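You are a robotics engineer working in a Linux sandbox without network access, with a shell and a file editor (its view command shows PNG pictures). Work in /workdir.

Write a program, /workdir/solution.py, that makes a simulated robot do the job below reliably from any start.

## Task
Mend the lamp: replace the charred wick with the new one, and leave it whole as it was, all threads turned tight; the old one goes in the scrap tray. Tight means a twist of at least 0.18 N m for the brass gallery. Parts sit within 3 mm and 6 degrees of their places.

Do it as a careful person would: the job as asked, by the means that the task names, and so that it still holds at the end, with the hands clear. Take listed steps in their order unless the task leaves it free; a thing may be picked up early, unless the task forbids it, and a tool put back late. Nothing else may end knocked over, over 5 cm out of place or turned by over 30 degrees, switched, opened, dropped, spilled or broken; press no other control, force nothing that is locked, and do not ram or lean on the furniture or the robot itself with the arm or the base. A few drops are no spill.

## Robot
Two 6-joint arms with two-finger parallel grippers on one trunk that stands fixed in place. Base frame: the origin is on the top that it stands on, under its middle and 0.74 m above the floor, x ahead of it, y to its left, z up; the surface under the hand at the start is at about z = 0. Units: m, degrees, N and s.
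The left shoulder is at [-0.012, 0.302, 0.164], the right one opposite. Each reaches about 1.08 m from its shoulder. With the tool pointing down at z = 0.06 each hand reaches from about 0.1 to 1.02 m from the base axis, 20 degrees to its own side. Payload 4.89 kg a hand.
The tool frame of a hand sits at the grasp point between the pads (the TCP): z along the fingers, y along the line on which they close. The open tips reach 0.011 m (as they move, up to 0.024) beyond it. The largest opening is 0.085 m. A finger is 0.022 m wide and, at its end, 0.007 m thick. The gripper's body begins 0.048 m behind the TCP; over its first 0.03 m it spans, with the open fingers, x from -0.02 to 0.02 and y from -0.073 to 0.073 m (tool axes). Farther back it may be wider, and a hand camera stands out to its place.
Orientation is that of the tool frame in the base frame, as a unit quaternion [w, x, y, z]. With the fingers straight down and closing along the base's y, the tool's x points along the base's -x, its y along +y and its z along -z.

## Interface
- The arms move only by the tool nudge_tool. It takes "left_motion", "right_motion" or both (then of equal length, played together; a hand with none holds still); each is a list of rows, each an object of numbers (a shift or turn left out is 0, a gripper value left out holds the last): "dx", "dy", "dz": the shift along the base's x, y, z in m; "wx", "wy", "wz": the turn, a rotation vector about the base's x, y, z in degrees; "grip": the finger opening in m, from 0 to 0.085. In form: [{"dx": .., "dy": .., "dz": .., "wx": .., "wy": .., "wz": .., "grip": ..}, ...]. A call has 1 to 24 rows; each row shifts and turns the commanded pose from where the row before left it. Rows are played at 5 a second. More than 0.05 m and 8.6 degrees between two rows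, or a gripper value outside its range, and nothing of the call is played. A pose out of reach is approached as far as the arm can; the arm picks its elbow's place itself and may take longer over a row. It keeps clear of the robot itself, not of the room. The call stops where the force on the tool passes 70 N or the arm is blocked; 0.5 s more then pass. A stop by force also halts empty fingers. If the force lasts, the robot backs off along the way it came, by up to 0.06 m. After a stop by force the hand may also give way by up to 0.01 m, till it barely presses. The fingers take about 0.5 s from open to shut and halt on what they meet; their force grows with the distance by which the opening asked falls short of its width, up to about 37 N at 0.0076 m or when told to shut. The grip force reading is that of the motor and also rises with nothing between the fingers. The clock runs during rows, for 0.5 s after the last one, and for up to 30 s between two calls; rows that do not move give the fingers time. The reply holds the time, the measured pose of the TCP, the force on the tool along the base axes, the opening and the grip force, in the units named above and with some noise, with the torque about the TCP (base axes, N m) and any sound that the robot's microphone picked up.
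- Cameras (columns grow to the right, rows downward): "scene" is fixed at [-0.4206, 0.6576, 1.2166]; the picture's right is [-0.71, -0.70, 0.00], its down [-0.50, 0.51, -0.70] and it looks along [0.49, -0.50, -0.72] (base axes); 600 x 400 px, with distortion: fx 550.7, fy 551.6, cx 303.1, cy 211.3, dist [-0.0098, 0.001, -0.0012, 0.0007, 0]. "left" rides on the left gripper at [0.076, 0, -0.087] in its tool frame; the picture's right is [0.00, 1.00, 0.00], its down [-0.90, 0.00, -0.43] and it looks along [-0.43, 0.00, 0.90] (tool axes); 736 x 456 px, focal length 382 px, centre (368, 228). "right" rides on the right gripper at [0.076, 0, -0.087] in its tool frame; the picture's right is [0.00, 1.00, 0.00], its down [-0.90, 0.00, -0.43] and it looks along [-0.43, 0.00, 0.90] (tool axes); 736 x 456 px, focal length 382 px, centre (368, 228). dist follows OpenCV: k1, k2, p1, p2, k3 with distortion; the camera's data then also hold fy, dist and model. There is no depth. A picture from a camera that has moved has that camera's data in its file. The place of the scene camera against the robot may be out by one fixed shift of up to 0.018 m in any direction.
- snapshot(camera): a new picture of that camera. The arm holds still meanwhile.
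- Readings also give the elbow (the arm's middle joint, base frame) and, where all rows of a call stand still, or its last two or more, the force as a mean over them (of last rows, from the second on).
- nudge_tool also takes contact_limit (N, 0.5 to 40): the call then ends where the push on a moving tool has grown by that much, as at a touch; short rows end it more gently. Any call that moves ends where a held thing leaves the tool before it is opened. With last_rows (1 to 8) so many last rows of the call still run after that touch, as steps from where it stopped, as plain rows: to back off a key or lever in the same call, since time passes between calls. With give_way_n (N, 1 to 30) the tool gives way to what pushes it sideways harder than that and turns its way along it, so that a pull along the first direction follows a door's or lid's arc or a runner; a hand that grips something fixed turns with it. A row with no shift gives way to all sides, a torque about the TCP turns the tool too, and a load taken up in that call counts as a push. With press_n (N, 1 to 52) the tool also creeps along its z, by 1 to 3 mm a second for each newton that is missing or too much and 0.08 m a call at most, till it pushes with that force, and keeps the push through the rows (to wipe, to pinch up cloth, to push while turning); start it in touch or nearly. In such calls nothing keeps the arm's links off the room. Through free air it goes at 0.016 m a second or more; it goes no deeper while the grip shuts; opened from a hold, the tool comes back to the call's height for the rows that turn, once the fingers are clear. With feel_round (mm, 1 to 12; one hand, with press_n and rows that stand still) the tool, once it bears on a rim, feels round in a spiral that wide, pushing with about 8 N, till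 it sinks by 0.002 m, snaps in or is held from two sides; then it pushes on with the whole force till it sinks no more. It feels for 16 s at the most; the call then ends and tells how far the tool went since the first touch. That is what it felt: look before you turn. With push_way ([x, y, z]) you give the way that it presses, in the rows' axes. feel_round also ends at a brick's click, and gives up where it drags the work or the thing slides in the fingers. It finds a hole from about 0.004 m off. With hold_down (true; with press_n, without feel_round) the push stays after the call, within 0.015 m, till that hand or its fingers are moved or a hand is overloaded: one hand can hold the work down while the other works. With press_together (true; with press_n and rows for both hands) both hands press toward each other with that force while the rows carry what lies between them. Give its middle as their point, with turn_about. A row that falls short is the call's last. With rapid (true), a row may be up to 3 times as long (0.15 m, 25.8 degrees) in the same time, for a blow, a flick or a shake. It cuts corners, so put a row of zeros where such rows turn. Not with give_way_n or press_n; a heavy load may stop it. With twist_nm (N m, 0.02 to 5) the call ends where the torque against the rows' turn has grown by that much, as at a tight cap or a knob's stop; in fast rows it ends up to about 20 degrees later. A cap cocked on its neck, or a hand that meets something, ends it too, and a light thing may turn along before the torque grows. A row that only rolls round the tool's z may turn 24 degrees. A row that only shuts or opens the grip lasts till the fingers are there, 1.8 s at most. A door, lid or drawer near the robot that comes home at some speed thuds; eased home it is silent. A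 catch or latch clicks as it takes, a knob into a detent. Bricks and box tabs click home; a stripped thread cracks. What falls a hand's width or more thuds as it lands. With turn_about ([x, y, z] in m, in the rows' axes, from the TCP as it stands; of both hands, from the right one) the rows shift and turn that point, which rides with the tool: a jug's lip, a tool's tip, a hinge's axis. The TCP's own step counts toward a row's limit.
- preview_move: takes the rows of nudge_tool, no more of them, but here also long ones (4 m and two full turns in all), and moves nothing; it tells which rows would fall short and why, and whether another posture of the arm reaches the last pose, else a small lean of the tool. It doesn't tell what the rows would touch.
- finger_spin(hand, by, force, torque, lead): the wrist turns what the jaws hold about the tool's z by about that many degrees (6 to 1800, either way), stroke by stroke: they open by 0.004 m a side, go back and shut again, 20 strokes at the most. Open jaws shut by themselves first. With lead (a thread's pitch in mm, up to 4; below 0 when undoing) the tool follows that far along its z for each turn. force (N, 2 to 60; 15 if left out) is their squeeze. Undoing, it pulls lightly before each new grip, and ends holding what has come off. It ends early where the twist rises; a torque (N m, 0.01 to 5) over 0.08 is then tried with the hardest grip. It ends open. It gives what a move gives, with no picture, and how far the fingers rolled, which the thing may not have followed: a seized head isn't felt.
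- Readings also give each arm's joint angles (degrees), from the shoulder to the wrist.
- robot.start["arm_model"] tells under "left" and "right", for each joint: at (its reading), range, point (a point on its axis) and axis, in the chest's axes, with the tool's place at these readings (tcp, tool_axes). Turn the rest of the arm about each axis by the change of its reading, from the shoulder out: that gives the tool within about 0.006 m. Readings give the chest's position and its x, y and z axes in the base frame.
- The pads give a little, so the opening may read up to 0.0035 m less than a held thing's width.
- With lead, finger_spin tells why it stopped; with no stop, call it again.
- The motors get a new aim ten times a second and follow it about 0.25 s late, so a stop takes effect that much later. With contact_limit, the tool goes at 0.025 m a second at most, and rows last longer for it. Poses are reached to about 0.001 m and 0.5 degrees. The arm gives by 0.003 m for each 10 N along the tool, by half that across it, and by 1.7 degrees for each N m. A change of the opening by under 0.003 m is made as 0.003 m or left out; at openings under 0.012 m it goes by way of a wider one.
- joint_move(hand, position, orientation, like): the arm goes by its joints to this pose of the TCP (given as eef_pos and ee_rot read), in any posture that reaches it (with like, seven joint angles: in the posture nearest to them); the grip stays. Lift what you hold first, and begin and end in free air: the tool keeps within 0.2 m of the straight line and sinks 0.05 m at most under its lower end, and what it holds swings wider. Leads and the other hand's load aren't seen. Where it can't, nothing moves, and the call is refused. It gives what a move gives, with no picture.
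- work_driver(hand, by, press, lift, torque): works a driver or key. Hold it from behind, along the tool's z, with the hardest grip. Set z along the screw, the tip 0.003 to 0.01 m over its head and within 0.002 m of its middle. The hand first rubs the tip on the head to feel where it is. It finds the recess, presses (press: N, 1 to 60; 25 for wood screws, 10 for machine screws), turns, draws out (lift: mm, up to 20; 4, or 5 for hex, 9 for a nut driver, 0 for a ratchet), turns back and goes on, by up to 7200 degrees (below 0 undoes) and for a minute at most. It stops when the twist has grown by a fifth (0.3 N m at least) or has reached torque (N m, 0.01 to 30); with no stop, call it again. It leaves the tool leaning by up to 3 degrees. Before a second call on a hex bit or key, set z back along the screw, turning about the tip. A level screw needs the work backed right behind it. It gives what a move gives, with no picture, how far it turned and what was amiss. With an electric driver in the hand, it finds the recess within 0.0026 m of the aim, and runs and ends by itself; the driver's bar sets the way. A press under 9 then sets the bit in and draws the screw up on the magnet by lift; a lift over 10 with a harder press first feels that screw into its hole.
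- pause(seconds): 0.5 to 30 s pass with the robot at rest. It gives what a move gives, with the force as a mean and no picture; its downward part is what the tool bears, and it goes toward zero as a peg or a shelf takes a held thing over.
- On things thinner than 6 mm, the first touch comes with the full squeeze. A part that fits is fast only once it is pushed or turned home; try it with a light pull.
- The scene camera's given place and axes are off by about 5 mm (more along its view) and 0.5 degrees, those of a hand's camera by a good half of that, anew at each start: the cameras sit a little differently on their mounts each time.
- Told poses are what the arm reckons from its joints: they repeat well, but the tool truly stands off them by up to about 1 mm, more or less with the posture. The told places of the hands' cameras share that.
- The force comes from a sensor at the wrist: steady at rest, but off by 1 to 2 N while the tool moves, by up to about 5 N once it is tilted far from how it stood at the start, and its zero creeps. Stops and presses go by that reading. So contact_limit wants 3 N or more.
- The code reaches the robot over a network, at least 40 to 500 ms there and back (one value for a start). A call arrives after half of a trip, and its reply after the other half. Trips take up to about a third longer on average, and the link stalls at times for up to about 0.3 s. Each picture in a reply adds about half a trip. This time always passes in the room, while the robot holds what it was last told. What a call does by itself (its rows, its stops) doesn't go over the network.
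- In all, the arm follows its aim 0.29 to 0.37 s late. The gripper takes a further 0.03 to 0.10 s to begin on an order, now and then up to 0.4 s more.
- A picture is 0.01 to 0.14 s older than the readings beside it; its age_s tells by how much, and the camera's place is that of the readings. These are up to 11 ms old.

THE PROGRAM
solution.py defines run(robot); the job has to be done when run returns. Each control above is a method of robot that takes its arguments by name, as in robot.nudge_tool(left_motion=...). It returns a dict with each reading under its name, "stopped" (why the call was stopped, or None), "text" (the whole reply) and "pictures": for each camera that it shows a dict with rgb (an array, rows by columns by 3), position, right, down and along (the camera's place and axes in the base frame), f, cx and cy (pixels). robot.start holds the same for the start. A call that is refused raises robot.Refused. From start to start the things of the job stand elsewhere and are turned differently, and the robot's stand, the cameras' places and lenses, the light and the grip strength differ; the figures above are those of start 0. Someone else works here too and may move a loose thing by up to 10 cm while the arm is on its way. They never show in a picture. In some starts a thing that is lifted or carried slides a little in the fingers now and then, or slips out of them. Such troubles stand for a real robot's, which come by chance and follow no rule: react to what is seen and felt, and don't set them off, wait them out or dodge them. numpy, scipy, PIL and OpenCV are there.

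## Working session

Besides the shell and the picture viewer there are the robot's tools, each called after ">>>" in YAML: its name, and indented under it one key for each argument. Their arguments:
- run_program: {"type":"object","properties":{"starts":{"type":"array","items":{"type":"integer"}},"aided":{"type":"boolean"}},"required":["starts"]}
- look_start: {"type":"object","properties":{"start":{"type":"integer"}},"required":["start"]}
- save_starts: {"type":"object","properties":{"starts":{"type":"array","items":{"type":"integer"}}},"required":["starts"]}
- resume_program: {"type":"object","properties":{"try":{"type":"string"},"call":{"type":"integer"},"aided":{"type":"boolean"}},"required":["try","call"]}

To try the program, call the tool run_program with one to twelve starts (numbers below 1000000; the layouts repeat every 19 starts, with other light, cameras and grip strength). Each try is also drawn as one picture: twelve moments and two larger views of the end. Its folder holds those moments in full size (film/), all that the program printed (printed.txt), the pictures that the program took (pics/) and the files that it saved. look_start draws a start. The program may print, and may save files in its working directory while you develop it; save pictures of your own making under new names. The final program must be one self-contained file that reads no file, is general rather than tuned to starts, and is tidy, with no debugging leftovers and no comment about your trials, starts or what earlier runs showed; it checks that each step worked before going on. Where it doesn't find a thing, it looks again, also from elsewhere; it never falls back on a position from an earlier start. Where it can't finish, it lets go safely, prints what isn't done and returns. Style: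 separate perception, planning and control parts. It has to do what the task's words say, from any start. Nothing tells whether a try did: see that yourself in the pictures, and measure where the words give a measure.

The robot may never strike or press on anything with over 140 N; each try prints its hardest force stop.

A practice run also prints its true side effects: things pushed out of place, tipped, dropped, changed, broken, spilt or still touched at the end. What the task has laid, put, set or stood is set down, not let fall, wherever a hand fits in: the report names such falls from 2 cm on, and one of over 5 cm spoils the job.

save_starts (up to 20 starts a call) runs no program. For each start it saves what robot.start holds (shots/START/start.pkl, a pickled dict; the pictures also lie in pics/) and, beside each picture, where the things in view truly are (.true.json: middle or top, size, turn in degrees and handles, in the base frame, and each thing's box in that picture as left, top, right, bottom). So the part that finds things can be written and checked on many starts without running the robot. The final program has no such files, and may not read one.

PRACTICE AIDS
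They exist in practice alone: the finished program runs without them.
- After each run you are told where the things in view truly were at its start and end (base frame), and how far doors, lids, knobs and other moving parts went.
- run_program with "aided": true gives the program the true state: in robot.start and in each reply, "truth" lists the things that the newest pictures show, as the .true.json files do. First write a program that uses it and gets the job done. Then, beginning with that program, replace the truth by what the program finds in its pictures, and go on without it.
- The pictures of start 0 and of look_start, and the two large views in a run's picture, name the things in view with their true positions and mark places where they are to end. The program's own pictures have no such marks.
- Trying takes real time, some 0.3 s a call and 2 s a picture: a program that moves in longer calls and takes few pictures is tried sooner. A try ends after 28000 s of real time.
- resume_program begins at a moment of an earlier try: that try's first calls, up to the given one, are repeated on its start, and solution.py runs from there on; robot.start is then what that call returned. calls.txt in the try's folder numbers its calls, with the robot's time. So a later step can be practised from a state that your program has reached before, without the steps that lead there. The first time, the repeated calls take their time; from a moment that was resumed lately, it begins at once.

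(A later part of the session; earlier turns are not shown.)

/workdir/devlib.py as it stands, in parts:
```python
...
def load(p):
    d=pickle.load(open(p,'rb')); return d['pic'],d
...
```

```bash
cd /workdir; cat src/e_ctrl.py
```

```text
# ---------------------------------------------------------------------------
# Control
# ---------------------------------------------------------------------------

class Arm:
    """One arm with its fingers and its camera."""
    STILL = np.zeros(6)
    WIDE = 0.085

    def __init__(self, robot, side):
        self.robot, self.side, self.reply = robot, side, robot.start
        self.linkage = Linkage(robot.start, side)
        self.aim = self.tool  # the commanded pose, round which the measured one scatters
        self.mount, self.table_colour = np.zeros(6), None
        self.load = None

    def reading(self, name):
        return np.array(self.reply[f"{self.side}_{name}"], float)

    @property
    def tool(self):
        return Tool(self.reading("eef_pos"), Rotation.from_quat(np.roll(self.reading("ee_rot"), -1)).as_matrix())

    @property
    def opening(self):
        return float(self.reading("opening"))

    @property
    def carried(self):
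        """The pose of the load in the base frame."""
        return self.tool.to_base(self.load.pose)

    @property
    def roll(self):
        return self.linkage.roll(self.tool)

    @property
    def torque(self):
        """The twist on the hand about the upright, anticlockwise from above."""
        return float(self.reading("ft_torque")[2])

    def _call(self, control, **arguments):
        try:
            return getattr(self.robot, control)(**arguments)
        except self.robot.Refused as refusal:
            raise Trouble(f"the robot refused a call ({refusal})") from refusal

    def _motion(self, rows):
        keys = ("dx", "dy", "dz", "wx", "wy", "wz")
        return {f"{self.side}_motion": [dict(zip(keys, map(float, row))) for row in rows]}

    def _rows(self, tools):
        return [difference(a, b) for a, b in zip([self.aim] + tools, tools)]

    def play(self, rows, **options):
        """Plays rows of shifts and turns; returns whether they were stopped on the way."""
        rows = np.array(rows)
        rows[:, :3] = np.diff(rows[:, :3].cumsum(axis=0).round(4), axis=0, prepend=0)  # whole tenths of a millimetre
        for first in range(0, len(rows), 24):
            self.reply = self._call("nudge_tool", **self._motion(rows[first:first + 24]), **options)
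            for row in rows[first:first + 24]:
                self.aim = Tool(self.aim.position + row[:3], turn(row[3:]) @ self.aim.rotation)
            stopped = self.reply["stopped"]
            if stopped:
                self.aim = self.tool
            if self.load and ("left the tool" in (stopped or "") or self.opening < self.load.part.width - 0.006):
                name, self.load = self.load.part.name, None
                raise Trouble(f"the {name} slipped out of the fingers")
            if stopped:
                return True
        return False

    def can_follow(self, tools):
        sample = tools[::-(1 + len(tools) // 20)][::-1]
        return "fall short" not in self._call("preview_move", **self._motion(self._rows(sample)))["text"]

    def follow(self, tools):
        """Moves through free air along these poses, and makes good what it misses the last one by."""
        for _ in range(3):
            stopped = self.play(self._rows(tools) + [self.STILL])
            miss = difference(self.aim, self.tool)
            if stopped or np.linalg.norm(miss[:3]) > 0.03:
                break
            if np.linalg.norm(miss[:3]) < 0.0018 and np.linalg.norm(miss[3:]) < 1.5:
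                self.aim = Tool(self.aim.position + 0.2 * miss[:3], turn(0.2 * miss[3:]) @ self.aim.rotation)
                return
            self.aim = self.tool
            tools = straight(self.aim, tools[-1], 0.01)
        self.aim = self.tool
        raise Trouble(f"the {self.side} hand did not get where it was sent")

    def move(self, goal, step=0.025):
        self.follow(straight(self.aim, goal, step))

    def slide(self, shift, step, limit=None):
        """Shifts the hand in a straight line; with a limit in newtons, returns whether it met that force."""
        start, way, count = self.aim, unit(shift), int(np.linalg.norm(shift) / step) + 1
        met = self.play([np.r_[shift / count, 0, 0, 0]] * count, **({} if limit is None else {"contact_limit": limit}))
        if met and "row's line" in self.reply["stopped"]:
            self.aim = start.shifted(way * (way @ (self.tool.position - start.position)))
        return met

    def twist(self, degrees, step, **options):
        """Rolls the hand about its fingers, anticlockwise from above; returns how far, and if it was stopped."""
        count, before = int(np.ceil(abs(degrees) / step)) or 1, self.roll
        rows = [np.r_[0, 0, 0, -self.aim.rotation[:, 2] * degrees / count]] * count
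        met = self.play([self.STILL] * (3 if "press_n" in options else 0) + rows, **options)
        self.aim = Tool(level(self.aim.position, self.tool.position[2]), self.aim.rotation)
        return abs(self.roll - before), met

    def open_to(self, opening):
        self.reply = self._call("nudge_tool", **{f"{self.side}_motion": [{"grip": float(min(opening, self.WIDE))}]})

    def grip(self, part, pose):
        """Shuts the fingers on the part that stands in this pose."""
        self.open_to(part.width - 0.01 if part.width > 0.022 else 0.0)
        if abs(self.opening - part.width) > 0.0045:
            raise Trouble(f"the fingers did not shut on the {part.name}")
        held = self.tool.to_tool(pose)
        self.load = Load(part, Pose(held.foot * [1, 0, 1], unit(held.axis * [1, 0, 1])))

    def let_go(self):
        self.load = None
        self.open_to(self.opening + 0.014)

    def look(self):
        """Takes a picture, measures the load in it, and returns the view of all the rest."""
        picture = self._call("snapshot", camera=self.side)["pictures"][self.side]
        view = View(picture, self.mount, self.table_colour)
        self.table_colour = view.table_colour
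        bodies = finger_screens(self.tool, self.opening)
        if self.load:
            shape = self.load.part.shape
            pose, share = in_fingers(view.behind(pad_screens(self.tool, self.opening)), self.tool, shape, self.load.pose)
            if share > 0.3:
                self.load.pose = pose
            bodies.append(shape.hull(self.carried))
        return view.behind(bodies)


class Mover:
    """Brings the working hand about without touching anything, and keeps the other arm out of its way."""
    RESTS = (Tool(np.array([0.42, 0.50, 0.50]), facing(90)), Tool(np.array([0.35, 0.14, 0.62]), facing(150)))

    def __init__(self, arm, other, world):
        self.arm, self.other, self.world = arm, other, world
        self.rest = None

    def travel(self, goal):
        arm = self.arm
        way = difference(arm.aim, goal)
        if np.linalg.norm(way[:2]) < 0.02 and np.linalg.norm(way[3:]) < 20:
            return arm.move(goal)
        route, room = self.world.route(arm.aim, goal, arm.opening, arm.load, 0.03 if arm.load else 0.045)
        if room < 0:
            raise Blocked("there is no clear way for the hand")
        return arm.follow(route)

    def rest_other(self, rest):
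        if rest is not self.rest:
            self.other.follow(self.other.linkage.sweep(self.other.aim, rest, 0.045))
            self.rest = rest
        self.world.other_arm = self.other.linkage.spheres(rest, Arm.WIDE)

    def _can_rest(self, rest):
        """Whether the other arm can get there past the working one."""
        own, linkage = self.arm.linkage.spheres(self.arm.aim, self.arm.opening), self.other.linkage
        swept = np.vstack([linkage.spheres(tool, Arm.WIDE) for tool in linkage.sweep(self.other.aim, rest, 0.045)])
        return rest is self.rest or (sphere_gaps(own[:, :3], swept) - own[:, 3]).min() > 0.02

    def choose(self, options, opening, apart_from=()):
        """The best of the (cost, tool) options that the arm can reach; the other arm makes room for it."""
        arm, world, ranks = self.arm, self.world, []
        for order, rest in enumerate(self.RESTS):
            if self._can_rest(rest):
                world.other_arm = self.other.linkage.spheres(rest, Arm.WIDE)
                ranks += [(cost + 0.5 * order, tool, rest)
                          for cost, tool in world.ranked(options, opening, arm.load, apart_from)]
        for _, tool, rest in sorted(ranks, key=lambda rank: rank[0])[:40]:
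            world.other_arm = self.other.linkage.spheres(rest, Arm.WIDE)
            route, room = world.route(arm.aim, tool.backed(0.15), opening, arm.load, 0.045)
            if room > 0 and arm.can_follow(route + [tool.backed(0.05), tool]):
                self.rest_other(rest)
                return tool
        self.rest_other(self.rest)
        raise Blocked("the hand cannot get there")

    def go_to_best(self, options, apart_from=()):
        self.travel(self.choose(options, self.arm.opening, apart_from))

    def go_over(self, place, height, apart_from=()):
        """Brings the hand upright over the place, or as near to that as there is room for."""
        self.go_to_best([(abs(roll - 60) / 120 + 20 * rise, self.arm.linkage.posed(level(place, height + rise), roll))
                         for roll in range(-120, 121, 30) for rise in (0.0, 0.08)], apart_from)

    def withdraw(self):
        """Takes the hand up and away from the things."""
        self.travel(self.arm.linkage.posed(np.array([0.33, -0.22, 0.42]), 60.0))
```

```bash
cd /workdir; cat src/f_job.py
```

```text
# ---------------------------------------------------------------------------
# The job
# ---------------------------------------------------------------------------

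class Scout:
    """Finds things with the hands' cameras and keeps the world up to date."""
    OUTLOOKS = (("right", (0.36, -0.30, 0.42), 90), ("left", (0.33, 0.10, 0.44), -75),
                ("left", (0.22, 0.10, 0.44), 30), ("left", (0.42, 0.50, 0.50), 90),
                ("right", (0.33, -0.20, 0.42), -90), ("right", (0.22, 0.02, 0.42), -90))
    QUARTERS = ((0.2, -0.05), (0.1, 0.15), (0.3, 0.2), (0.48, 0.0), (0.45, -0.3), (0.25, -0.3), (0.35, -0.55))

    def __init__(self, mover):
        self.mover, self.arm, self.world = mover, mover.arm, mover.world

    def survey(self):
        """Looks over the table from both hands and notes where everything is."""
        world, views = self.world, []
        for side, position, azimuth in self.OUTLOOKS:
            arm = self.arm if side == "right" else self.mover.other
            arm.follow(arm.linkage.sweep(arm.aim, Tool(np.array(position), facing(azimuth)), 0.045))
            views.append(arm.look())
        self.mover.rest_other(Mover.RESTS[0])
        world.table = TableMap(views)
        x = world.table.points[..., 0]
        leaflet, clear = world.table.find_rectangle(LEAFLET_SIZE, range(-135, -44, 2), (x > 0.2) & (x < 0.55), True)
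        world.leaflet = leaflet if clear > 1.0 else None
        if not any(self.find_lamp(view) for view in views):
            self.search("lamp", self.find_lamp)
        if not self.find_tray(*views):
            self.search("scrap tray", self.find_tray)
        if not self.find_loose(NEW_WICK, views):
            self.search(NEW_WICK.name, lambda view: self.find_loose(NEW_WICK, [view]))

    def calibrate(self):
        """Finds the hand camera's true mount by looking at the lamp from all round."""
        arm, world = self.arm, self.world
        for _ in range(3):
            self.look_at_lamp(0.36)
            views = []
            for k, roll in enumerate(np.linspace(*world.free_rolls(0.29, Arm.WIDE)[::-1], 7)):
                arm.follow(arm.linkage.sweep(arm.aim, world.over_lamp(0.36 if k % 2 else 0.29, roll), 0.04))
                views.append(arm.look())
            mount, lamp, share = calibrate(views, world.lamp_shape, world.lamp)
            if share > 0.5:
                arm.mount, world.lamp = mount, lamp
                return
        raise Trouble("the hand's camera could not be checked against the lamp")

    def search(self, name, find, near=None):
        """Looks from all round the place, and then over the whole table, till find takes a view."""
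        places = [] if near is None else [(near, 0.2, azimuth) for azimuth in (0, 120, 240)]
        places += [(place, 0.32, azimuth) for azimuth in (-90, 90) for place in self.QUARTERS]
        for place, height, azimuth in places:
            options = [(abs(swing) / 45 + 15 * rise + 25 * back,
                        Tool(level(place, height + rise) + back * heading(azimuth + swing), facing(azimuth + swing)))
                       for swing in (0, -45, 45) for rise in (0.0, 0.06, 0.12) for back in (0.0, 0.08, 0.16)]
            try:
                self.mover.go_to_best(options)
            except Blocked:
                continue
            if find(self.arm.look()):
                return
        raise Trouble(f"the {name} is not to be found")

    def find_lamp(self, view):
        """Notes the lamp's place if the view shows it."""
        world = self.world
        areas = [] if world.lamp is None else [(world.lamp.foot, 0.01), (world.lamp.foot, 0.15)]
        areas += [(place, 0.07) for place in sightings(view, SHADE) if SHADE in world.fitted]
        for place, radius in areas:
            pose, share = candidates(view, world.lamp_shape, [standing(level(place))], radius, STANDING_SLACK, 2)[0]
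            if share > 0.42:
                world.lamp = pose
                return True
        return False

    def find_tray(self, *views):
        """Notes the tray's place if the views show it."""
        world, rims = self.world, TableMap(views, TRAY_HEIGHT)
        taken = [world.lamp.foot, np.zeros(3), self.arm.linkage.shoulder, self.mover.other.linkage.shoulder]
        taken += [world.loose[SHADE].foot] if SHADE in world.loose else []
        allowed = np.all([np.linalg.norm(rims.points - level(place), axis=2) > 0.1 for place in taken], axis=0)
        tray, clear = rims.find_rectangle(TRAY_SIZE, range(0, 180, 4), allowed)
        if clear > 1.3:
            world.tray = tray
        return clear > 1.3

    def find_loose(self, part, views, near=None):
        """Notes the part's pose if the views show it standing or lying on the table."""
        world = self.world
        views = [view.behind(world.bodies(part)) for view in views]
        for tilts in ((0,), part.fallen):
            fits = [(share, pose) for view in views for pose, share in discover(view, part, tilts, near, world.floor_under)
                    if world.gaps(np.r_[pose.at(part.shape.height / 2), 0][None], (part,))[0] > 0.005]
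            if fits:
                world.loose[part] = max(fits, key=lambda fit: fit[0])[1]
                return True
        return False

    def locate(self, part):
        """Looks for a part that is not where it was: back on the lamp, below the hand, or anywhere."""
        world, near = self.world, self.arm.tool.position
        by_lamp = np.linalg.norm((near - world.lamp.foot)[:2]) < 0.05

        def find(view):
            if by_lamp and in_lamp(view, part, world.lamp):
                world.fitted.append(part)
                return True
            return self.find_loose(part, [view], near)

        world.forget(part)
        self.arm.open_to(Arm.WIDE)
        if not find(self.arm.look()):
            self.search(part.name, find, near)

    def is_in_place(self, part):
        """Whether a new picture shows the loose part about where it is thought to be; notes its exact pose."""
        known = self.world.loose[part]
        fit = recognise(self.arm.look(), part, [known], 0.012)
        if fit:
            self.world.loose[part] = fit[0]
        return bool(fit) and np.linalg.norm(fit[0].foot - known.foot) < 0.008

    def look_at_lamp(self, height):
        """Goes over the lamp and notes its exact place, following it if it has been moved."""
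        world = self.world
        for _ in range(4):
            before = world.lamp
            self.mover.go_over(before.foot, height, (FONT,))
            view = self.arm.look()
            if not self.find_lamp(view):
                self.search("lamp", self.find_lamp, before.foot)
            elif np.linalg.norm(world.lamp.foot - before.foot) < 0.008:
                return view
        raise Trouble("the lamp's place is not certain")

    def look_past_shade(self, height):
        """Goes over the lamp with the shade, which hides it from there, after a look from beside."""
        arm, world, before = self.arm, self.world, self.world.lamp
        places = [(level(before.foot, height) + 0.2 * heading(azimuth + side) + 0.06 * heading(azimuth), azimuth)
                  for azimuth in range(0, 360, 30) for side in (-90, 90)]
        self.mover.go_to_best([(np.linalg.norm(place - arm.aim.position), Tool(place, facing(azimuth)))
                               for place, azimuth in places])
        if not self.find_lamp(arm.look()):
            self.search("lamp", self.find_lamp, before.foot)
        if np.linalg.norm(world.lamp.foot - before.foot) < 0.003:
            world.lamp = before
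        self.mover.go_over(world.lamp.foot, height, (FONT,))
        arm.look()

    def look_at_top(self):
        """The pose of the lamp's topmost part, or None if it is gone."""
        world, part = self.world, self.world.fitted[-1]
        self.arm.open_to(Arm.WIDE)
        view = self.look_at_lamp(max(part.seat + part.hold + 0.06, world.lamp_shape.height + 0.04))
        return in_lamp(view, part, world.lamp)

    def look_at_tray(self):
        """Goes over the tray and notes its exact place, following it if it has been moved."""
        world = self.world
        for _ in range(4):
            before = world.tray
            self.mover.go_over(before.middle, 0.27)
            if not self.find_tray(self.arm.look()):
                self.search("scrap tray", self.find_tray, before.middle)
            elif np.linalg.norm(world.tray.middle - before.middle) < 0.02:
                return
        raise Trouble("the scrap tray's place is not certain")


class Mender:
    """Does the job with the right hand; the left one only helps to look."""
    ATTEMPTS = 8
    ASKEW = 6.0              # a part that leans more in the fingers is taken anew before it is fitted
    TIGHT, FIRM = 0.22, 0.28  # twists on the gallery in N m: enough, and aimed for

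    def __init__(self, robot):
        self.arm = Arm(robot, "right")
        self.world = World(self.arm.linkage)
        self.mover = Mover(self.arm, Arm(robot, "left"), self.world)
        self.scout = Scout(self.mover)
        self.steps = [(f"take off the {part.name}", part, self.park) for part in (SHADE, CHIMNEY, THIMBLE, GALLERY)]
        self.steps += [("put the charred wick in the scrap tray", OLD_WICK, self.scrap)]
        self.steps += [(f"fit the {part.name}", part, self.fit) for part in (NEW_WICK, GALLERY, THIMBLE, CHIMNEY, SHADE)]

    def mend(self):
        self.scout.survey()
        self.scout.calibrate()
        while self.steps:
            self.carry(*self.steps[0][1:])
            del self.steps[0]
        self.review()
        self.mover.withdraw()

    def review(self):
        """Makes sure that the charred wick is still in the tray."""
        self.scout.look_at_tray()
        if not self.scout.is_in_place(OLD_WICK):
            self.scout.locate(OLD_WICK)
        if not self.world.in_tray(self.world.loose[OLD_WICK].at(SLEEVE.height / 2)):
            self.carry(OLD_WICK, self.scrap)

    def give_up(self, reason):
        """Sets down what is held, takes the hand away and tells what is left."""
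        print(f"Stopped: {reason}.")
        for step in (self.back_off, self.set_aside, self.mover.withdraw):
            try:
                step()
            except Trouble as trouble:
                print(f"While clearing up: {trouble}.")
        print("Not done: " + ("; ".join(step[0] for step in self.steps) or "the last look over the work") + ".")

    def carry(self, part, put):
        """Takes the part from wherever it is and puts it where it belongs, trying again after trouble."""
        for attempt in range(self.ATTEMPTS):
            try:
                if attempt:
                    self.back_off()
                if self.arm.load is None:
                    self.take(part)
                put(part)
                return
            except Trouble as trouble:
                print(f"Setback: {trouble}.")
        raise Trouble(f"there were too many setbacks with the {part.name}")

    def back_off(self):
        """Draws the hand back from where a step failed; only a load that is free comes along."""
        arm = self.arm
        if arm.load is None or arm.load.part in self.world.fitted:
            arm.let_go()
        arm.slide(-0.06 * arm.tool.rotation[:, 2], 0.005, 8.0)

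    def set_aside(self):
        if self.arm.load:
            self.park(self.arm.load.part)

    # Taking

    def take(self, part):
        if part not in self.world.fitted and part not in self.world.loose:
            self.scout.locate(part)
        if part in self.world.fitted:
            self.take_from_lamp(part)
        else:
            self.take_from_table(part)

    def close_in(self, part, pose, grasp):
        """Lowers the open fingers round the part and grips it."""
        arm = self.arm
        arm.open_to(part.width + 0.02)
        arm.move(grasp.backed(0.05))
        met = arm.slide(0.05 * grasp.rotation[:, 2], 0.005, 5.0)
        if met and np.linalg.norm(arm.tool.position - grasp.position) > 0.003:
            raise Trouble(f"the fingers met something beside the {part.name}")
        arm.grip(part, pose)

    def take_from_lamp(self, part):
        arm, world = self.arm, self.world
        pose = self.scout.look_at_top()
        if pose is None:
            world.forget(part)
            raise Trouble(f"the {part.name} does not show on the lamp")
        if world.is_seated(part, pose):
            pose = standing(level(world.lamp.foot, part.seat))
        if part is GALLERY and pose.foot[2] < GALLERY.seat + THREAD_RISE + 0.003:
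            self.unscrew(pose.foot[2] - GALLERY.seat)
        else:
            self.close_in(part, pose, grasp_of(part, pose, bearing(arm.aim.rotation[:, 0])))
        self.lift_out(part)

    def lift_out(self, part):
        """Draws the load up till it is clear of the lamp; leaves it there if it sticks."""
        arm, world, start = self.arm, self.world, self.arm.tool
        world.forget(part)
        if arm.slide((world.lamp_shape.height + 0.004 - arm.carried.foot[2]) * UP, 0.005, part.weight + 3.5):
            world.fitted.append(part)
            arm.slide(min(start.position[2] - arm.tool.position[2], -0.001) * UP, 0.002, 12.0)
            raise Trouble(f"the {part.name} does not come off")
        arm.slide(0.016 * UP, 0.008)

    def take_from_table(self, part):
        arm, world = self.arm, self.world
        for _ in range(4):
            pose = world.loose[part]
            grasp = self.mover.choose(grasps(part, pose), part.width + 0.02, (part,))
            arm.open_to(part.width + 0.02)
            self.mover.travel(grasp.backed(0.15))
            if self.scout.is_in_place(part):
                arm.move(grasp.following(pose, world.loose[part]).backed(0.06))
                if self.scout.is_in_place(part):
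                    break
                arm.move(grasp.backed(0.15))
            self.scout.locate(part)
        else:
            raise Trouble(f"the {part.name}'s place is not certain")
        grasp = grasp.following(pose, world.loose[part])
        self.close_in(part, world.loose[part], grasp)
        world.forget(part)
        arm.slide(-0.03 * grasp.rotation[:, 2], 0.005)
        arm.move(grasp.backed(0.12))

    # Putting

    def set_down(self, part, setting):
        """Lowers the load from above this pose of the hand till it stands, and lets go."""
        arm, world = self.arm, self.world
        foot = setting.to_base(arm.load.pose).foot
        self.mover.travel(setting.shifted(0.1 * UP))
        view = arm.look()
        if not world.in_tray(foot) and not world.table.still_bare(view, foot, part.shape.radius + 0.02):
            raise Trouble(f"the place meant for the {part.name} is taken")
        arm.move(arm.load.setting(foot + 0.02 * UP, bearing(setting.rotation[:, 0])))
        if not arm.slide(-0.028 * UP, 0.002, 3.0) or abs(arm.carried.foot[2] - foot[2]) > 0.008:
            raise Trouble(f"the {part.name} did not come to stand")
        world.loose[part] = standing(level(arm.carried.foot, foot[2]))
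        arm.let_go()
        arm.slide(-0.06 * arm.tool.rotation[:, 2], 0.01)
        if not self.scout.is_in_place(part):
            self.scout.locate(part)

    def park(self, part):
        """Stands the load on a free spot of the table."""
        options = [(0.1 * k, self.arm.load.setting(spot, azimuth))
                   for k, spot in enumerate(self.world.free_spots(part)[:80:20]) for azimuth in range(0, 360, 15)]
        self.set_down(part, self.mover.choose(options, part.width + 0.02))

    def scrap(self, part):
        """Stands the load in the tray."""
        world = self.world
        self.scout.look_at_tray()
        options = [(30 * np.hypot(along, across),
                    self.arm.load.setting(world.floor_under(world.tray.point(along, across)), azimuth))
                   for along in (0, -0.03, 0.03) for across in (0, -0.016, 0.016) for azimuth in range(0, 360, 45)]
        self.set_down(part, self.mover.choose(options, part.width + 0.014))
        if not world.in_tray(world.loose[part].at(part.shape.height / 2)):
            raise Trouble(f"the {part.name} is not in the tray")

    def fit(self, part):
        """Puts the load into its seat in the lamp, and looks whether it sits right."""
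        arm, world = self.arm, self.world
        if arm.load.lean > self.ASKEW:
            self.park(part)
            self.take(part)
        if not any(self.insert(part, 0.0005 * np.sqrt(k) * heading(137.5 * k)) for k in range(8)):
            self.park(part)
            self.scout.look_at_lamp(world.lamp_shape.height + 0.06)
            raise Trouble(f"the {part.name} does not go into its seat")
        world.fitted.append(part)
        if part is GALLERY:
            self.screw_tight()
        arm.let_go()
        arm.slide(0.06 * UP, 0.01)
        pose = self.scout.look_at_top()
        if pose is None or not world.is_seated(part, pose):
            raise Trouble(f"the {part.name} does not sit right")

    def insert(self, part, offset):
        """Lowers the load onto the lamp, off its axis by offset; draws it up again unless it goes right in."""
        arm, world, top = self.arm, self.world, self.world.lamp_shape.height
        look = self.scout.look_past_shade if part is SHADE else self.scout.look_at_lamp
        look(top + 0.02 + arm.load.pose.foot[2])
        if arm.load.lean > self.ASKEW:
            raise Trouble(f"the {part.name} sits askew in the fingers")
        seat = part.seat + (THREAD_RISE if part is GALLERY else 0.0)
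        arm.move(arm.load.setting(level(world.lamp.foot + offset, top + 0.008), bearing(arm.aim.rotation[:, 0])))
        met = arm.slide((seat - 0.005 - arm.carried.foot[2]) * UP, 0.003, 3.5)
        if met and arm.carried.foot[2] < seat + 0.003:
            return True
        self.lift_out(part)
        return False

    # The gallery's thread

    def grip_gallery(self, undone, roll):
        """Takes a new grip on the gallery, which is turned out of its thread by undone."""
        arm = self.arm
        pose = standing(level(self.world.lamp.foot, GALLERY.seat + THREAD_RISE * np.clip(undone / THREAD_TURN, 0, 1)))
        grasp, holding = self.world.over_lamp(pose.foot[2] + GALLERY.hold, roll), arm.load is not None
        if holding:
            arm.let_go()
        arm.twist(roll - arm.linkage.roll(arm.aim), 18.0)
        if holding:
            arm.move(grasp)
            arm.grip(GALLERY, pose)
        else:
            self.close_in(GALLERY, pose, grasp)

    def firm_push(self):
        """A push that keeps the lamp from turning along, and that the grip can bear."""
        return float(np.clip(0.5 * self.arm.reading("grip_force"), 8.0, 20.0))

    def unscrew(self, rise):
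        """Turns the gallery, which stands this high over its seat, out of its thread and keeps hold of it."""
        arm = self.arm
        low, high = self.world.free_rolls(GALLERY.seat + GALLERY.hold, GALLERY.width + 0.02)
        undone = max(rise - 0.001, 0.0) / THREAD_RISE * THREAD_TURN
        self.grip_gallery(undone, low)
        undone += arm.twist(40, 3.0, press_n=self.firm_push())[0]
        if abs(arm.torque) > self.TIGHT:
            raise Trouble("the gallery does not come loose")
        for _ in range(16):
            undone += arm.twist(high - arm.roll, 18.0, press_n=5.0)[0]
            if undone > THREAD_TURN + 60:
                return
            self.grip_gallery(undone, low)
        raise Trouble("the gallery does not turn")

    def screw_tight(self):
        """Spins the gallery down its thread, then turns it on in small steps till it is tight."""
        arm = self.arm
        low, high = self.world.free_rolls(GALLERY.seat + GALLERY.hold, GALLERY.width + 0.02)
        undone, met, twists = THREAD_TURN, False, [0.0]
        while undone > 80 and not met:
            self.grip_gallery(undone, high)
            far, met = arm.twist(-min(high - low, undone - 70), 14.5, press_n=8.0, twist_nm=0.15)
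            undone -= max(far, 5.0)
        self.grip_gallery(undone, high)
        while twists[-1] < self.FIRM and min(twists[-4:]) < self.TIGHT:
            if undone < -400:
                raise Trouble("the gallery does not come tight")
            if arm.roll < low + 4:
                self.grip_gallery(undone, high)
            arm.twist(-4, 4.0, press_n=self.firm_push())
            undone -= 4
            twists.append(arm.torque)


def run(robot):
    mender = Mender(robot)
    try:
        mender.mend()
    except Trouble as trouble:
        mender.give_up(trouble)
    else:
        print("The lamp is mended, and the charred wick is in the scrap tray.")
```

```bash
cd /workdir; cat src/z_debug.py; cat dev_core.py devlib.py endstate.py; ls runs | tail -20; for d in runs/021_*; do echo "== $d"; grep -E '^(EVENTS|TROUBLES)' $d/printed.txt | cut -c1-600; done
```

```text
# ---- development only
import pickle, traceback, time as _time
np.set_printoptions(suppress=True,precision=2,linewidth=200)
class Spy:
    def __init__(s,robot):
        s.r=robot; s.start=robot.start; s.Refused=robot.Refused; s.log=[]; s.n=0; s.T={}; s.rel={}; s.last=robot.start; s.m=None; s.events=[]; s.troubles=[]
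        s.note(robot.start,'start')
    def note(s,r,name):
        if 'right_eef_pos' in r: s.last=r
        tcp=np.array(s.last['right_eef_pos']); q=s.last['right_ee_rot']; R=Rotation.from_quat(list(q[1:])+[q[0]]).as_matrix()
        for t in r.get('truth') or []:
            if 'centre' not in t: continue
            n=t['name']; c=np.array(t['centre']); old=s.T.get(n); s.T[n]=t
            held=s.m and s.m.arm.load and s.m.arm.load.part.name.split()[-1] in n and (('wick' not in n) or s.m.arm.load.part.name==n)
            if held:
                rel=(c-tcp)@R
                if n in s.rel and (np.linalg.norm(rel-s.rel[n][0])>0.002 or abs(t['tilt']-s.rel[n][1])>2):
                    s.ev('SLIDE %s %s -> %s tilt %s at %s'%(n,s.rel[n][0]*1000,rel*1000,t['tilt'],tcp)); del s.rel[n]
                s.rel.setdefault(n,(rel,t['tilt']))
            else:
                if old and (np.linalg.norm(c-old['centre'])>0.003 or abs(t['tilt']-old['tilt'])>3):
                    s.ev('MOVE %s %s -> %s tilt %s yaw %s->%s tcp %s'%(n,old['centre'],t['centre'],t['tilt'],old['yaw'],t['yaw'],tcp))
                s.rel.pop(n,None)
    def ev(s,x):
        x='#%d t=%.0f %s'%(s.n,s.last['time_s'],x); s.events.append(x); print('EVENT',x)
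    def __getattr__(s,name):
        def call(**kw):
            r=getattr(s.r,name)(**kw); s.n+=1
            k={a:b for a,b in r.items() if a!='pictures'}
            if r.get('pictures'): k['pictures']={c:{a:b for a,b in p.items() if a!='rgb'} for c,p in r['pictures'].items()}
            s.log.append((name,kw,k)); s.note(r,name)
            if name=='nudge_tool' and 'right_motion' in kw:
                m=kw['right_motion']; tot=[sum(x.get(a,0) for x in m) for a in('dx','dy','dz','wz')]
                print('   #%d t=%.0f n=%d d=%s %s-> %s F %s Tz %s op %s %s %s %s'%(s.n,r['time_s'],len(m),np.array(tot)*[1000,1000,1000,1],{a:b for a,b in kw.items() if a!='right_motion'} or m[0].get('grip',''),np.array(r['right_eef_pos'])*1000,r['right_contact_force'],r['right_ft_torque'][2],r['right_opening'],r['right_grip_force'],(r['stopped'] or '')[:90],[ (a,r[a]) for a in r if 'sound' in a or 'reach' in a or 'heard' in a] or ''))
            if name=='preview_move': print('   #%d preview'%s.n,r['text'][:150])
            return r
        return call
def _trace(cls,name,show=None):
    f=getattr(cls,name)
    def g(self,*a,**k):
        if not show: print('>>',name,*[getattr(x,'name',getattr(x,'__name__','')) for x in a])
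        r=f(self,*a,**k)
        if show: show(self,r,*a)
        return r
    setattr(cls,name,g)
for _n in ('take','park','scrap','fit','back_off','review','give_up','unscrew','screw_tight'): _trace(Mender,_n)
for _n in ('survey','calibrate','locate','search'): _trace(Scout,_n)
_last={}
def _cand(*a,**k):
    r=_cand0(*a,**k); _last['q']=[round(float(f[1]),2) for f in r]; return r
_cand0=candidates; candidates=_cand
_trace(Scout,'find_lamp',lambda s,r,*a:print('  lamp',r,s.world.lamp and s.world.lamp.foot*1000,_last.get('q')))
_trace(Scout,'find_tray',lambda s,r,*a:print('  tray',r,s.world.tray))
_trace(Scout,'find_loose',lambda s,r,p,*a:print('  found',p.name,r,r and (s.world.loose[p].foot*1000,s.world.loose[p].axis)))
_trace(Scout,'is_in_place',lambda s,r,p:print('  inplace',p.name,r,s.world.loose[p].foot*1000,s.world.loose[p].axis,_last.get('q')))
_trace(Mover,'choose',lambda s,r,*a:print('  chose',r.position*1000,'roll %.0f lean %.0f'%(s.arm.linkage.roll(r),tilt_of(-r.rotation[:,2])),'rest',s.rest.position))
_trace(Mender,'insert',lambda s,r,p,o:print('  INSERT',p.name,r,'%.1f'%((s.arm.carried.foot[2]-p.seat)*1000)) or r or _spy[-1].troubles.append('stuck '+p.name))
_if=in_fingers
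def in_fingers(*a):
    r=_if(*a); print('  held',r[0].foot*1000,np.degrees(r[0].axis[:2]),'q %.2f'%r[1]); return r
_il=in_lamp
def in_lamp(v,p,l):
    r=_il(v,p,l); print('  top',p.name,r and ((r.foot-level(l.foot,p.seat))*1000,'%.1f'%tilt_of(r.axis))); return r
_cal=calibrate
def calibrate(*a):
    r=_cal(*a); print('  calib %.2f'%r[2]); return r
_ti=Trouble.__init__; _spy=[]
def _t2(self,*a):
    _ti(self,*a); print('TROUBLE',*a)
    if _spy: _spy[-1].troubles.append('#%d %s'%(_spy[-1].n,a[0]))
Trouble.__init__=_t2
_run=run
def run(robot):
    spy=Spy(robot); _spy.append(spy); init=Mender.__init__
    def i2(self,r): init(self,r); spy.m=self
    Mender.__init__=i2; t=_time.process_time()
    try: _run(spy)
    except Exception as e: spy.troubles.append(repr(e)); traceback.print_exc(file=__import__('sys').stdout)
    finally:
        pickle.dump(({a:b for a,b in robot.start.items() if a!='pictures'},spy.log),open('log.pkl','wb'))
        print('mount',spy.m.arm.mount*([1000]*3+[1]*3),'cpu %.0f'%(_time.process_time()-t)); print(' '*2200); print('EVENTS',len(spy.events),'TROUBLES',spy.troubles)
import sys,glob,time,os
from devlib import *
exec(''.join(open(f).read() for f in sorted(glob.glob('/workdir/src/[a-d]_*.py'))))
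np.set_printoptions(suppress=True,precision=2,linewidth=200)
PARTS={'shade':SHADE,'chimney':CHIMNEY,'thimble':THIMBLE,'gallery':GALLERY,'charred wick':OLD_WICK,'new wick':NEW_WICK}
def rtool(r,s='right'):
    q=r[s+'_ee_rot']; return Tool(np.array(r[s+'_eef_pos']),Rotation.from_quat(list(q[1:])+[q[0]]).as_matrix())
def dtool(d,s='right'): return rtool(d['read'],s)
def mkview(path,s='right',mount=np.zeros(6),tc=None):
    p,d=load(path); return View(p,mount,tc).behind(finger_screens(dtool(d,s),d['read'][s+'_opening'])),d
def tr(d,name):
    t=[t for t in d['truth'] if t['name']==name and 'centre' in t]
    return np.array([t[0]['centre'][0],t[0]['centre'][1],t[0]['foot_top_z'][0]]) if t else None
def shots(run):
    """call number -> (side, picture, reply)"""
    start,log=pickle.load(open(run+'/log.pkl','rb'))[:2]
    files=[f for f in sorted(glob.glob(run+'/pics/*.png'),key=lambda f:int(os.path.basename(f).split('_')[0])) if '/000_' not in f]
    snaps=[]; last=start
    for i,(n,kw,r) in enumerate(log):
        if 'right_eef_pos' in r: last=r
        if n=='snapshot': snaps.append((i+1,kw,{**last,**r}))
    out={}
    for f,(i,kw,r) in zip(files[-len(snaps):],snaps):
        s=kw['camera']; p=dict(r['pictures'][s]); p['rgb']=cv2.imread(f)[:,:,::-1].copy(); out[i]=(s,p,r)
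    return out
def draw(view,shape,pose,zoom=4,pad=12,box=None):
    pts,n=view.outline(shape,pose,2.0)
    px=view.project(pose.foot+pts@tipped(pose.axis).T)
    im=np.ascontiguousarray(view.rgb[:,:,::-1]).copy(); im[view.open==0,0]+=40
    im=cv2.resize(im,None,fx=zoom,fy=zoom,interpolation=cv2.INTER_CUBIC)
    im=(255*(im/255.)**0.75).astype(np.uint8)
    for q in (px+0.5)*zoom-0.5: cv2.circle(im,(int(round(q[0])),int(round(q[1]))),1,(0,0,255),-1)
    lo=np.maximum(((px.min(0)-pad)*zoom).astype(int),0); hi=((px.max(0)+pad)*zoom).astype(int)
    if box: lo,hi=np.array(box[:2])*zoom,np.array(box[2:])*zoom
    return im[lo[1]:hi[1],lo[0]:hi[0]]
import numpy as np, cv2, json, pickle
def proj(cam,P):
    P=np.atleast_2d(P)-np.array(cam['position'])
    x=P@np.array(cam['right']); y=P@np.array(cam['down']); z=P@np.array(cam['along'])
    x=x/z;y=y/z
    if 'dist' in cam:
        k1,k2,p1,p2,k3=cam['dist']; r2=x*x+y*y; s=1+k1*r2+k2*r2*r2+k3*r2**3
        x,y=x*s+2*p1*x*y+p2*(r2+2*x*x), y*s+p1*(r2+2*y*y)+2*p2*x*y
    return np.c_[cam['cx']+cam['f']*x, cam['cy']+cam.get('fy',cam['f'])*y]
def start(i): return pickle.load(open(f'/workdir/shots/{i}/start.pkl','rb'))
def truth(i): return json.load(open(f'/workdir/shots/{i}/pics/000_scene.true.json'))['things']
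def load(p):
    d=pickle.load(open(p,'rb')); return d['pic'],d
def side_rect(cam,c,rr=0.09,z0=-0.01,z1=0.26,s=4000):
    d=np.array(c[:2])-cam['position'][:2]; d/=np.linalg.norm(d); u=np.array([d[1],-d[0],0])
    U,Z=np.meshgrid(np.arange(-rr,rr,1/s),np.arange(z1,z0,-1/s))
    P=np.array([c[0],c[1],0])+U[...,None]*u+Z[...,None]*np.array([0,0,1])
    px=proj(cam,P.reshape(-1,3)).reshape(*U.shape,2).astype(np.float32)
    im=cv2.remap(np.ascontiguousarray(cam['rgb'][:,:,::-1]),px[...,0]-.5,px[...,1]-.5,cv2.INTER_CUBIC)
    im=(255*(im/255.)**0.7).astype(np.uint8)
    ov=im.copy()
    for z in np.arange(np.ceil(z0*100),z1*100):
        y=int((z1-z/100)*s); cv2.line(ov,(0,y),(im.shape[1],y),(0,255,255),1); cv2.putText(im,str(int(z*10)),(0,y),0,0.45,(0,255,255)); cv2.putText(ov,str(int(z*10)),(0,y),0,0.45,(0,255,255))
    for r in np.arange(-np.floor(rr*100),rr*100):
        x=int((r/100+rr)*s); cv2.line(ov,(x,0),(x,im.shape[0]),(0,255,255),1); cv2.putText(im,str(int(r*10)),(x,12),0,0.4,(0,255,255)); cv2.putText(ov,str(int(r*10)),(x,12),0,0.4,(0,255,255))
    return cv2.addWeighted(im,0.8,ov,0.2,0)
def circ(c,r,z,n=90):
    a=np.linspace(0,2*np.pi,n,endpoint=False); return np.c_[c[0]+r*np.cos(a),c[1]+r*np.sin(a),np.full(n,z)]
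def overlay(cam,c,circles,zoom=4,half=None,gamma=0.75):
    im=cv2.resize(np.ascontiguousarray(cam['rgb'][:,:,::-1]),None,fx=zoom,fy=zoom,interpolation=cv2.INTER_CUBIC)
    im=(255*(im/255.)**gamma).astype(np.uint8)
    allp=[]
    cols=[(0,0,255),(0,255,255),(255,0,255),(255,255,0),(0,255,0),(255,128,0)]
    for i,(r,z) in enumerate(circles):
        p=proj(cam,circ(c,r,z,48))*zoom; allp.append(p)
        for q in p: cv2.circle(im,(int(q[0]),int(q[1])),1,cols[i%6],-1)
    p=np.vstack(allp); m=(p.max(0)+p.min(0))/2; h=half*zoom if half else (p.max(0)-p.min(0)).max()/2+40
    h=int(h); im=cv2.copyMakeBorder(im,h,h,h,h,0)
    return im[int(m[1]):int(m[1])+2*h,int(m[0]):int(m[0])+2*h]
def sheet(run,names,out='viz/a.png',cols=2,scale=1.0,crop=None):
    ims=[]
    for n in names:
        im=np.ascontiguousarray(load(f'{run}/{n}.pkl')[0]['rgb'][:,:,::-1])
        if crop: im=im[crop[1]:crop[3],crop[0]:crop[2]]
        im=cv2.resize(im,None,fx=scale,fy=scale,interpolation=cv2.INTER_CUBIC if scale>1 else cv2.INTER_AREA)
        cv2.putText(im,n,(5,20),0,0.6,(0,255,255),1); ims.append(im)
    tile(ims,out,cols)
def tile(ims,out='viz/a.png',cols=2):
    H=max(i.shape[0] for i in ims); W=max(i.shape[1] for i in ims)
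    ims=[cv2.copyMakeBorder(i,0,H-i.shape[0],0,W-i.shape[1],0) for i in ims]
    while len(ims)%cols: ims.append(ims[0]*0)
    cv2.imwrite(out,np.vstack([np.hstack(ims[i:i+cols]) for i in range(0,len(ims),cols)]))
def top_rect(cam,z=0,x0=-0.25,x1=0.8,y0=-0.85,y1=0.85,s=300):
    Y,X=np.meshgrid(np.arange(y1,y0,-1/s),np.arange(x1,x0,-1/s))
    P=np.stack([X,Y,X*0+z],-1)
    px=proj(cam,P.reshape(-1,3)).reshape(*X.shape,2).astype(np.float32)
    im=cv2.remap(np.ascontiguousarray(cam['rgb'][:,:,::-1]),px[...,0]-.5,px[...,1]-.5,cv2.INTER_LINEAR)
    ov=im.copy()
    for x in np.arange(np.ceil(x0*10),x1*10):
        r=int((x1-x/10)*s); cv2.line(ov,(0,r),(im.shape[1],r),(0,255,255),1); cv2.putText(ov,'%d'%x,(0,r),0,0.4,(0,255,255)); cv2.putText(im,'%d'%x,(0,r),0,0.4,(0,255,255))
    for y in np.arange(np.ceil(y0*10),y1*10):
        c=int((y1-y/10)*s); cv2.line(ov,(c,0),(c,im.shape[0]),(0,255,255),1); cv2.putText(ov,'%d'%y,(c,10),0,0.4,(0,255,255)); cv2.putText(im,'%d'%y,(c,10),0,0.4,(0,255,255))
    return cv2.addWeighted(im,0.75,ov,0.25,0)
import pickle,sys,re,glob
import numpy as np
for run in sys.argv[1:]:
    s,log=pickle.load(open(run+'/log.pkl','rb')); first={}; last={}
    for r in [s]+[l[2] for l in log]:
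        for t in r.get('truth') or []:
            if 'centre' in t: first.setdefault(t['name'],t); last[t['name']]=t
    for n in last: print('%-20s'%n,first[n]['centre'],first[n]['yaw'],'->',last[n]['centre'],last[n]['yaw'],last[n]['tilt'],last[n]['foot_top_z'])
019_start63
019_start64
019_start65
019_start66
019_start67
019_start68
019_start69
020_start70
021_start57
021_start62
021_start65
021_start67
021_start69
021_start71
021_start72
021_start73
021_start74
021_start75
021_start77
021_start78
== runs/021_start57
EVENTS 0 TROUBLES []
== runs/021_start62
EVENTS 1 TROUBLES ['#186 the hand cannot get there', '#228 the hand cannot get there', '#270 the hand cannot get there', '#312 the hand cannot get there', '#318 the hand cannot get there', '#322 the hand cannot get there', '#325 the hand cannot get there', '#328 the hand cannot get there', '#328 there were too many setbacks with the new wick']
== runs/021_start65
EVENTS 0 TROUBLES ['#50 the hand cannot get there', '#71 the hand cannot get there', '#110 the hand cannot get there', '#149 the hand cannot get there', '#188 the hand cannot get there', '#227 the hand cannot get there', '#266 the hand cannot get there', '#305 the hand cannot get there', '#305 there were too many setbacks with the shade', '#309 the right hand did not get where it was sent']
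== runs/021_start67
EVENTS 2 TROUBLES ['#245 the fingers did not shut on the thimble', '#253 the hand cannot get there', '#255 the hand cannot get there', '#257 the hand cannot get there', '#259 the hand cannot get there', '#261 the hand cannot get there', '#263 the hand cannot get there', '#265 the hand cannot get there', '#265 there were too many setbacks with the thimble', '#268 the right hand did not get where it was sent']
== runs/021_start69
EVENTS 1 TROUBLES ['#162 the charred wick did not come to stand', '#192 the charred wick did not come to stand', '#222 the charred wick did not come to stand', '#252 the charred wick did not come to stand', '#282 the charred wick did not come to stand', '#314 the charred wick did not come to stand', '#344 the charred wick did not come to stand', '#374 the charred wick did not come to stand', '#374 there were too many setbacks with the charred wick']
== runs/021_start71
EVENTS 0 TROUBLES ['#50 the hand cannot get there', '#71 the hand cannot get there', '#92 the hand cannot get there', '#113 the hand cannot get there', '#152 the hand cannot get there', '#191 the hand cannot get there', '#230 the hand cannot get there', '#269 the hand cannot get there', '#269 there were too many setbacks with the shade', '#273 the right hand did not get where it was sent']
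== runs/021_start72
EVENTS 2 TROUBLES []
== runs/021_start73
EVENTS 6 TROUBLES ['stuck new wick', '#195 the gallery does not come off']
== runs/021_start74
EVENTS 0 TROUBLES ['#50 the hand cannot get there', '#71 the hand cannot get there', '#92 the hand cannot get there', '#131 the hand cannot get there', '#170 the hand cannot get there', '#209 the hand cannot get there', '#248 the hand cannot get there', '#287 the hand cannot get there', '#287 there were too many setbacks with the shade', '#291 the right hand did not get where it was sent']
== runs/021_start75
EVENTS 0 TROUBLES ['#50 the hand cannot get there', '#71 the hand cannot get there', '#92 the hand cannot get there', '#131 the hand cannot get there', '#170 the hand cannot get there', '#209 the hand cannot get there', '#248 the hand cannot get there', '#287 the hand cannot get there', '#287 there were too many setbacks with the shade', '#291 the right hand did not get where it was sent']
== runs/021_start77
EVENTS 0 TROUBLES []
== runs/021_start78
EVENTS 0 TROUBLES ['#50 the hand cannot get there', '#71 the hand cannot get there', '#110 the hand cannot get there', '#149 the hand cannot get there', '#188 the hand cannot get there', '#227 the hand cannot get there', '#266 the hand cannot get there', '#305 the hand cannot get there', '#305 there were too many setbacks with the shade', '#309 the right hand did not get where it was sent']
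```

```bash
cd /workdir; ls runs/021_start65 runs/021_start65/film | head -40; grep -n 'preview' runs/021_start65/printed.txt | head -8 | cut -c1-300; python - <<'E'
import pickle
s,log=pickle.load(open('runs/021_start65/log.pkl','rb'))
for i in (30,31,32): 
    if log[i][0]=='preview_move': print(log[i][2]['text'])
print(s['arm_model']['left'])
s,log=pickle.load(open('runs/021_start69/log.pkl','rb'))
for i in range(150,164):
    n,kw,r=log[i]; print(i+1,n,r.get('right_eef_pos'),r.get('right_joint angles'),r['stopped'] if 'stopped' in r else None,[ (a,r[a]) for a in r if 'reach' in a], r['text'][:200] if n=='preview_move' else '')
print(log[161][2]['text'])
E
```

```text
runs/021_start65:
calls.txt
film
film.png
log.pkl
pics
printed.txt
solution.py

runs/021_start65/film:
00_0s.png
01_14s.png
02_35s.png
03_47s.png
04_64s.png
05_75s.png
06_90s.png
07_101s.png
08_119s.png
09_132s.png
10_155s.png
11_165s.png
10:   #15 preview every row is in reach
24:   #33 preview right hand would fall short: row 2, 3, 4, 5, 6, 7, 8, 9, 10, 11, 12, 13, 14, 15, 16, 17, 18, 19, 20 (row 2: the arm would meet the other arm; short by
25:   #34 preview right hand would fall short: row 2, 3, 4, 5, 6, 7, 8, 9, 10, 11, 12, 13, 14, 15, 16, 17, 18 (row 2: the arm would meet the other arm; short by 0.013 m
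26:   #35 preview right hand would fall short: row 2, 3, 4, 5, 6, 7, 8, 9, 10, 11, 12, 13, 14, 15 (row 2: the arm would meet the other arm; short by 0.053 m and 0.0 deg
27:   #36 preview right hand would fall short: row 2, 3, 4, 5, 6, 7, 8, 9, 10, 11, 12, 13, 14, 15, 16 (row 2: the arm would meet the other arm; short by 0.013 m and 0.0
28:   #37 preview right hand would fall short: row 2, 3, 4, 5, 6, 7, 8, 9, 10, 11, 12, 13, 14, 15, 16 (row 2: the arm would meet the other arm; short by 0.053 m and 0.0
29:   #38 preview right hand would fall short: row 2, 3, 4, 5, 6, 7, 8, 9, 10, 11, 12, 13, 14 (row 2: the arm would meet the other arm; short by 0.053 m and 0.0 degrees
30:   #39 preview right hand would fall short: row 2, 3, 4, 5, 6, 7, 8, 9, 10, 11, 12 (row 2: the arm would meet the other arm; short by 0.053 m and 0.0 degrees; anothe
right hand would fall short: row 2, 3, 4, 5, 6, 7, 8, 9, 10, 11, 12, 13, 14, 15, 16, 17, 18, 19, 20 (row 2: the arm would meet the other arm; short by 0.013 m and 0.0 degrees; another posture of the arm reaches the last pose)
{'at': [-36.72, -15.78, 0.0, 102.54, 86.76, 89.95, -36.73], 'range': [[-170.0, 170.0], [-95.0, 112.0], [0.0, 0.0], [2.0, 164.0], [-66.0, 273.0], [-170.0, 170.0], [-175.0, 175.0]], 'point': [[0.06, 0.42, 0.0], [0.1425, 0.3094, 0.0], [0.1425, 0.3094, 0.0], [-0.0284, 0.3453, 0.409], [0.2853, 0.5793, 0.4311], [0.3612, 0.4775, 0.4311], [0.4414, 0.5372, 0.3311]], 'axis': [[0.0, 0.0, -1.0], [-0.598, 0.8015, 0.0], [0.0, 0.0, 0.0], [-0.598, 0.8015, 0.0], [0.598, -0.8015, 0.0], [0.8015, 0.598, -0.0001], [-0.0005, 0.0008, 1.0]], 'slides': [False, False, False, False, False, False, False], 'tcp': [0.4415, 0.5371, 0.1891], 'tool_axes': [[-1.0, 0.0002, -0.0005], [0.0002, 1.0, -0.0008], [0.0005, -0.0008, -1.0]]}
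151 preview_move None None None [] right hand would fall short: row 16 (row 16: the arm would meet the robot's body; short by 0.025 m and 0.0 degrees; no clear posture reaches the last pose from here; it does with the tool turned by [0
152 preview_move None None None [] right hand would fall short: row 10 (row 10: the arm would meet the robot's body; short by 0.071 m and 0.0 degrees; no clear posture reaches the last pose from here; it does with the tool turned by [-
153 preview_move None None None [] right hand would fall short: row 10 (row 10: the arm would meet the robot's body; short by 0.022 m and 0.0 degrees; no clear posture reaches the last pose from here; it does with the tool turned by [-
154 preview_move None None None [] right hand would fall short: row 17 (row 17: the arm would meet the robot's body; short by 0.021 m and 0.0 degrees; no clear posture reaches the last pose from here; it does with the tool turned by [1
155 preview_move None None None [] right hand would fall short: row 17 (row 17: the arm would meet the robot's body; short by 0.025 m and 0.0 degrees; no clear posture reaches the last pose from here; it does with the tool turned by [0
156 preview_move None None None [] right hand would fall short: row 13 (row 13: the arm would meet the robot's body; short by 0.089 m and 0.0 degrees; no clear posture reaches the last pose from here; it does with the tool turned by [-
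157 preview_move None None None [] right hand would fall short: row 12 (row 12: the arm would meet the robot's body; short by 0.021 m and 0.0 degrees; no clear posture reaches the last pose from here; it does with the tool turned by [1
158 preview_move None None None [('every row is in reach', '')] every row is in reach
159 nudge_tool [0.0944, -0.1924, 0.1468] [45.9, -44.0, 0.0, 145.8, 101.6, 90.1, -44.3] None [] 
160 snapshot None None None [] 
161 nudge_tool [0.0945, -0.1923, 0.0682] [45.7, -36.3, 0.0, 156.3, 119.9, 90.0, -44.5] None [] 
162 nudge_tool [0.0948, -0.1923, 0.0488] [45.7, -32.5, 0.0, 158.7, 126.0, 90.0, -44.5] None [] 
163 nudge_tool [0.0946, -0.192, 0.1083] [45.8, -41.3, 0.0, 151.1, 109.5, 90.0, -44.4] None [] 
164 preview_move None None None [('every row is in reach', '')] every row is in reach
time_s: 271.2
left_eef_pos: [0.4198, 0.4998, 0.4997]
left_ee_rot: [-0.001, 0.707, 0.708, 0.001]
left_contact_force: [-0.3, -0.7, -0.2]
left_ft_torque: [0.11, -0.05, 0.0]
left_opening: 0.0851
left_grip_force: 0.0
left_joint angles: [-33.8, -15.2, 0.0, 79.9, 64.8, 90.1, -123.7]
left_elbow: [-0.029, 0.352, 0.5743]
right_eef_pos: [0.0948, -0.1923, 0.0488]
right_ee_rot: [0.002, 0.708, -0.706, -0.001]
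right_contact_force: [-1.0, -0.3, 0.5]
right_ft_torque: [0.06, -0.14, 0.01]
right_opening: 0.0239
right_grip_force: 29.9
right_joint angles: [45.7, -32.5, 0.0, 158.7, 126.0, 90.0, -44.5]
right_elbow: [-0.1049, -0.5789, 0.522]
right joints allow a turn about the tool's z of: [210.0, -130.0]
chest position: [-0.0, 0.0, 0.1641]
chest axes: [[1.0, 0.0, 0.0], [0.0, 1.0, 0.0], [0.0, 0.0, 1.0]]
head pan, tilt: [-32.1, 68.8]
```

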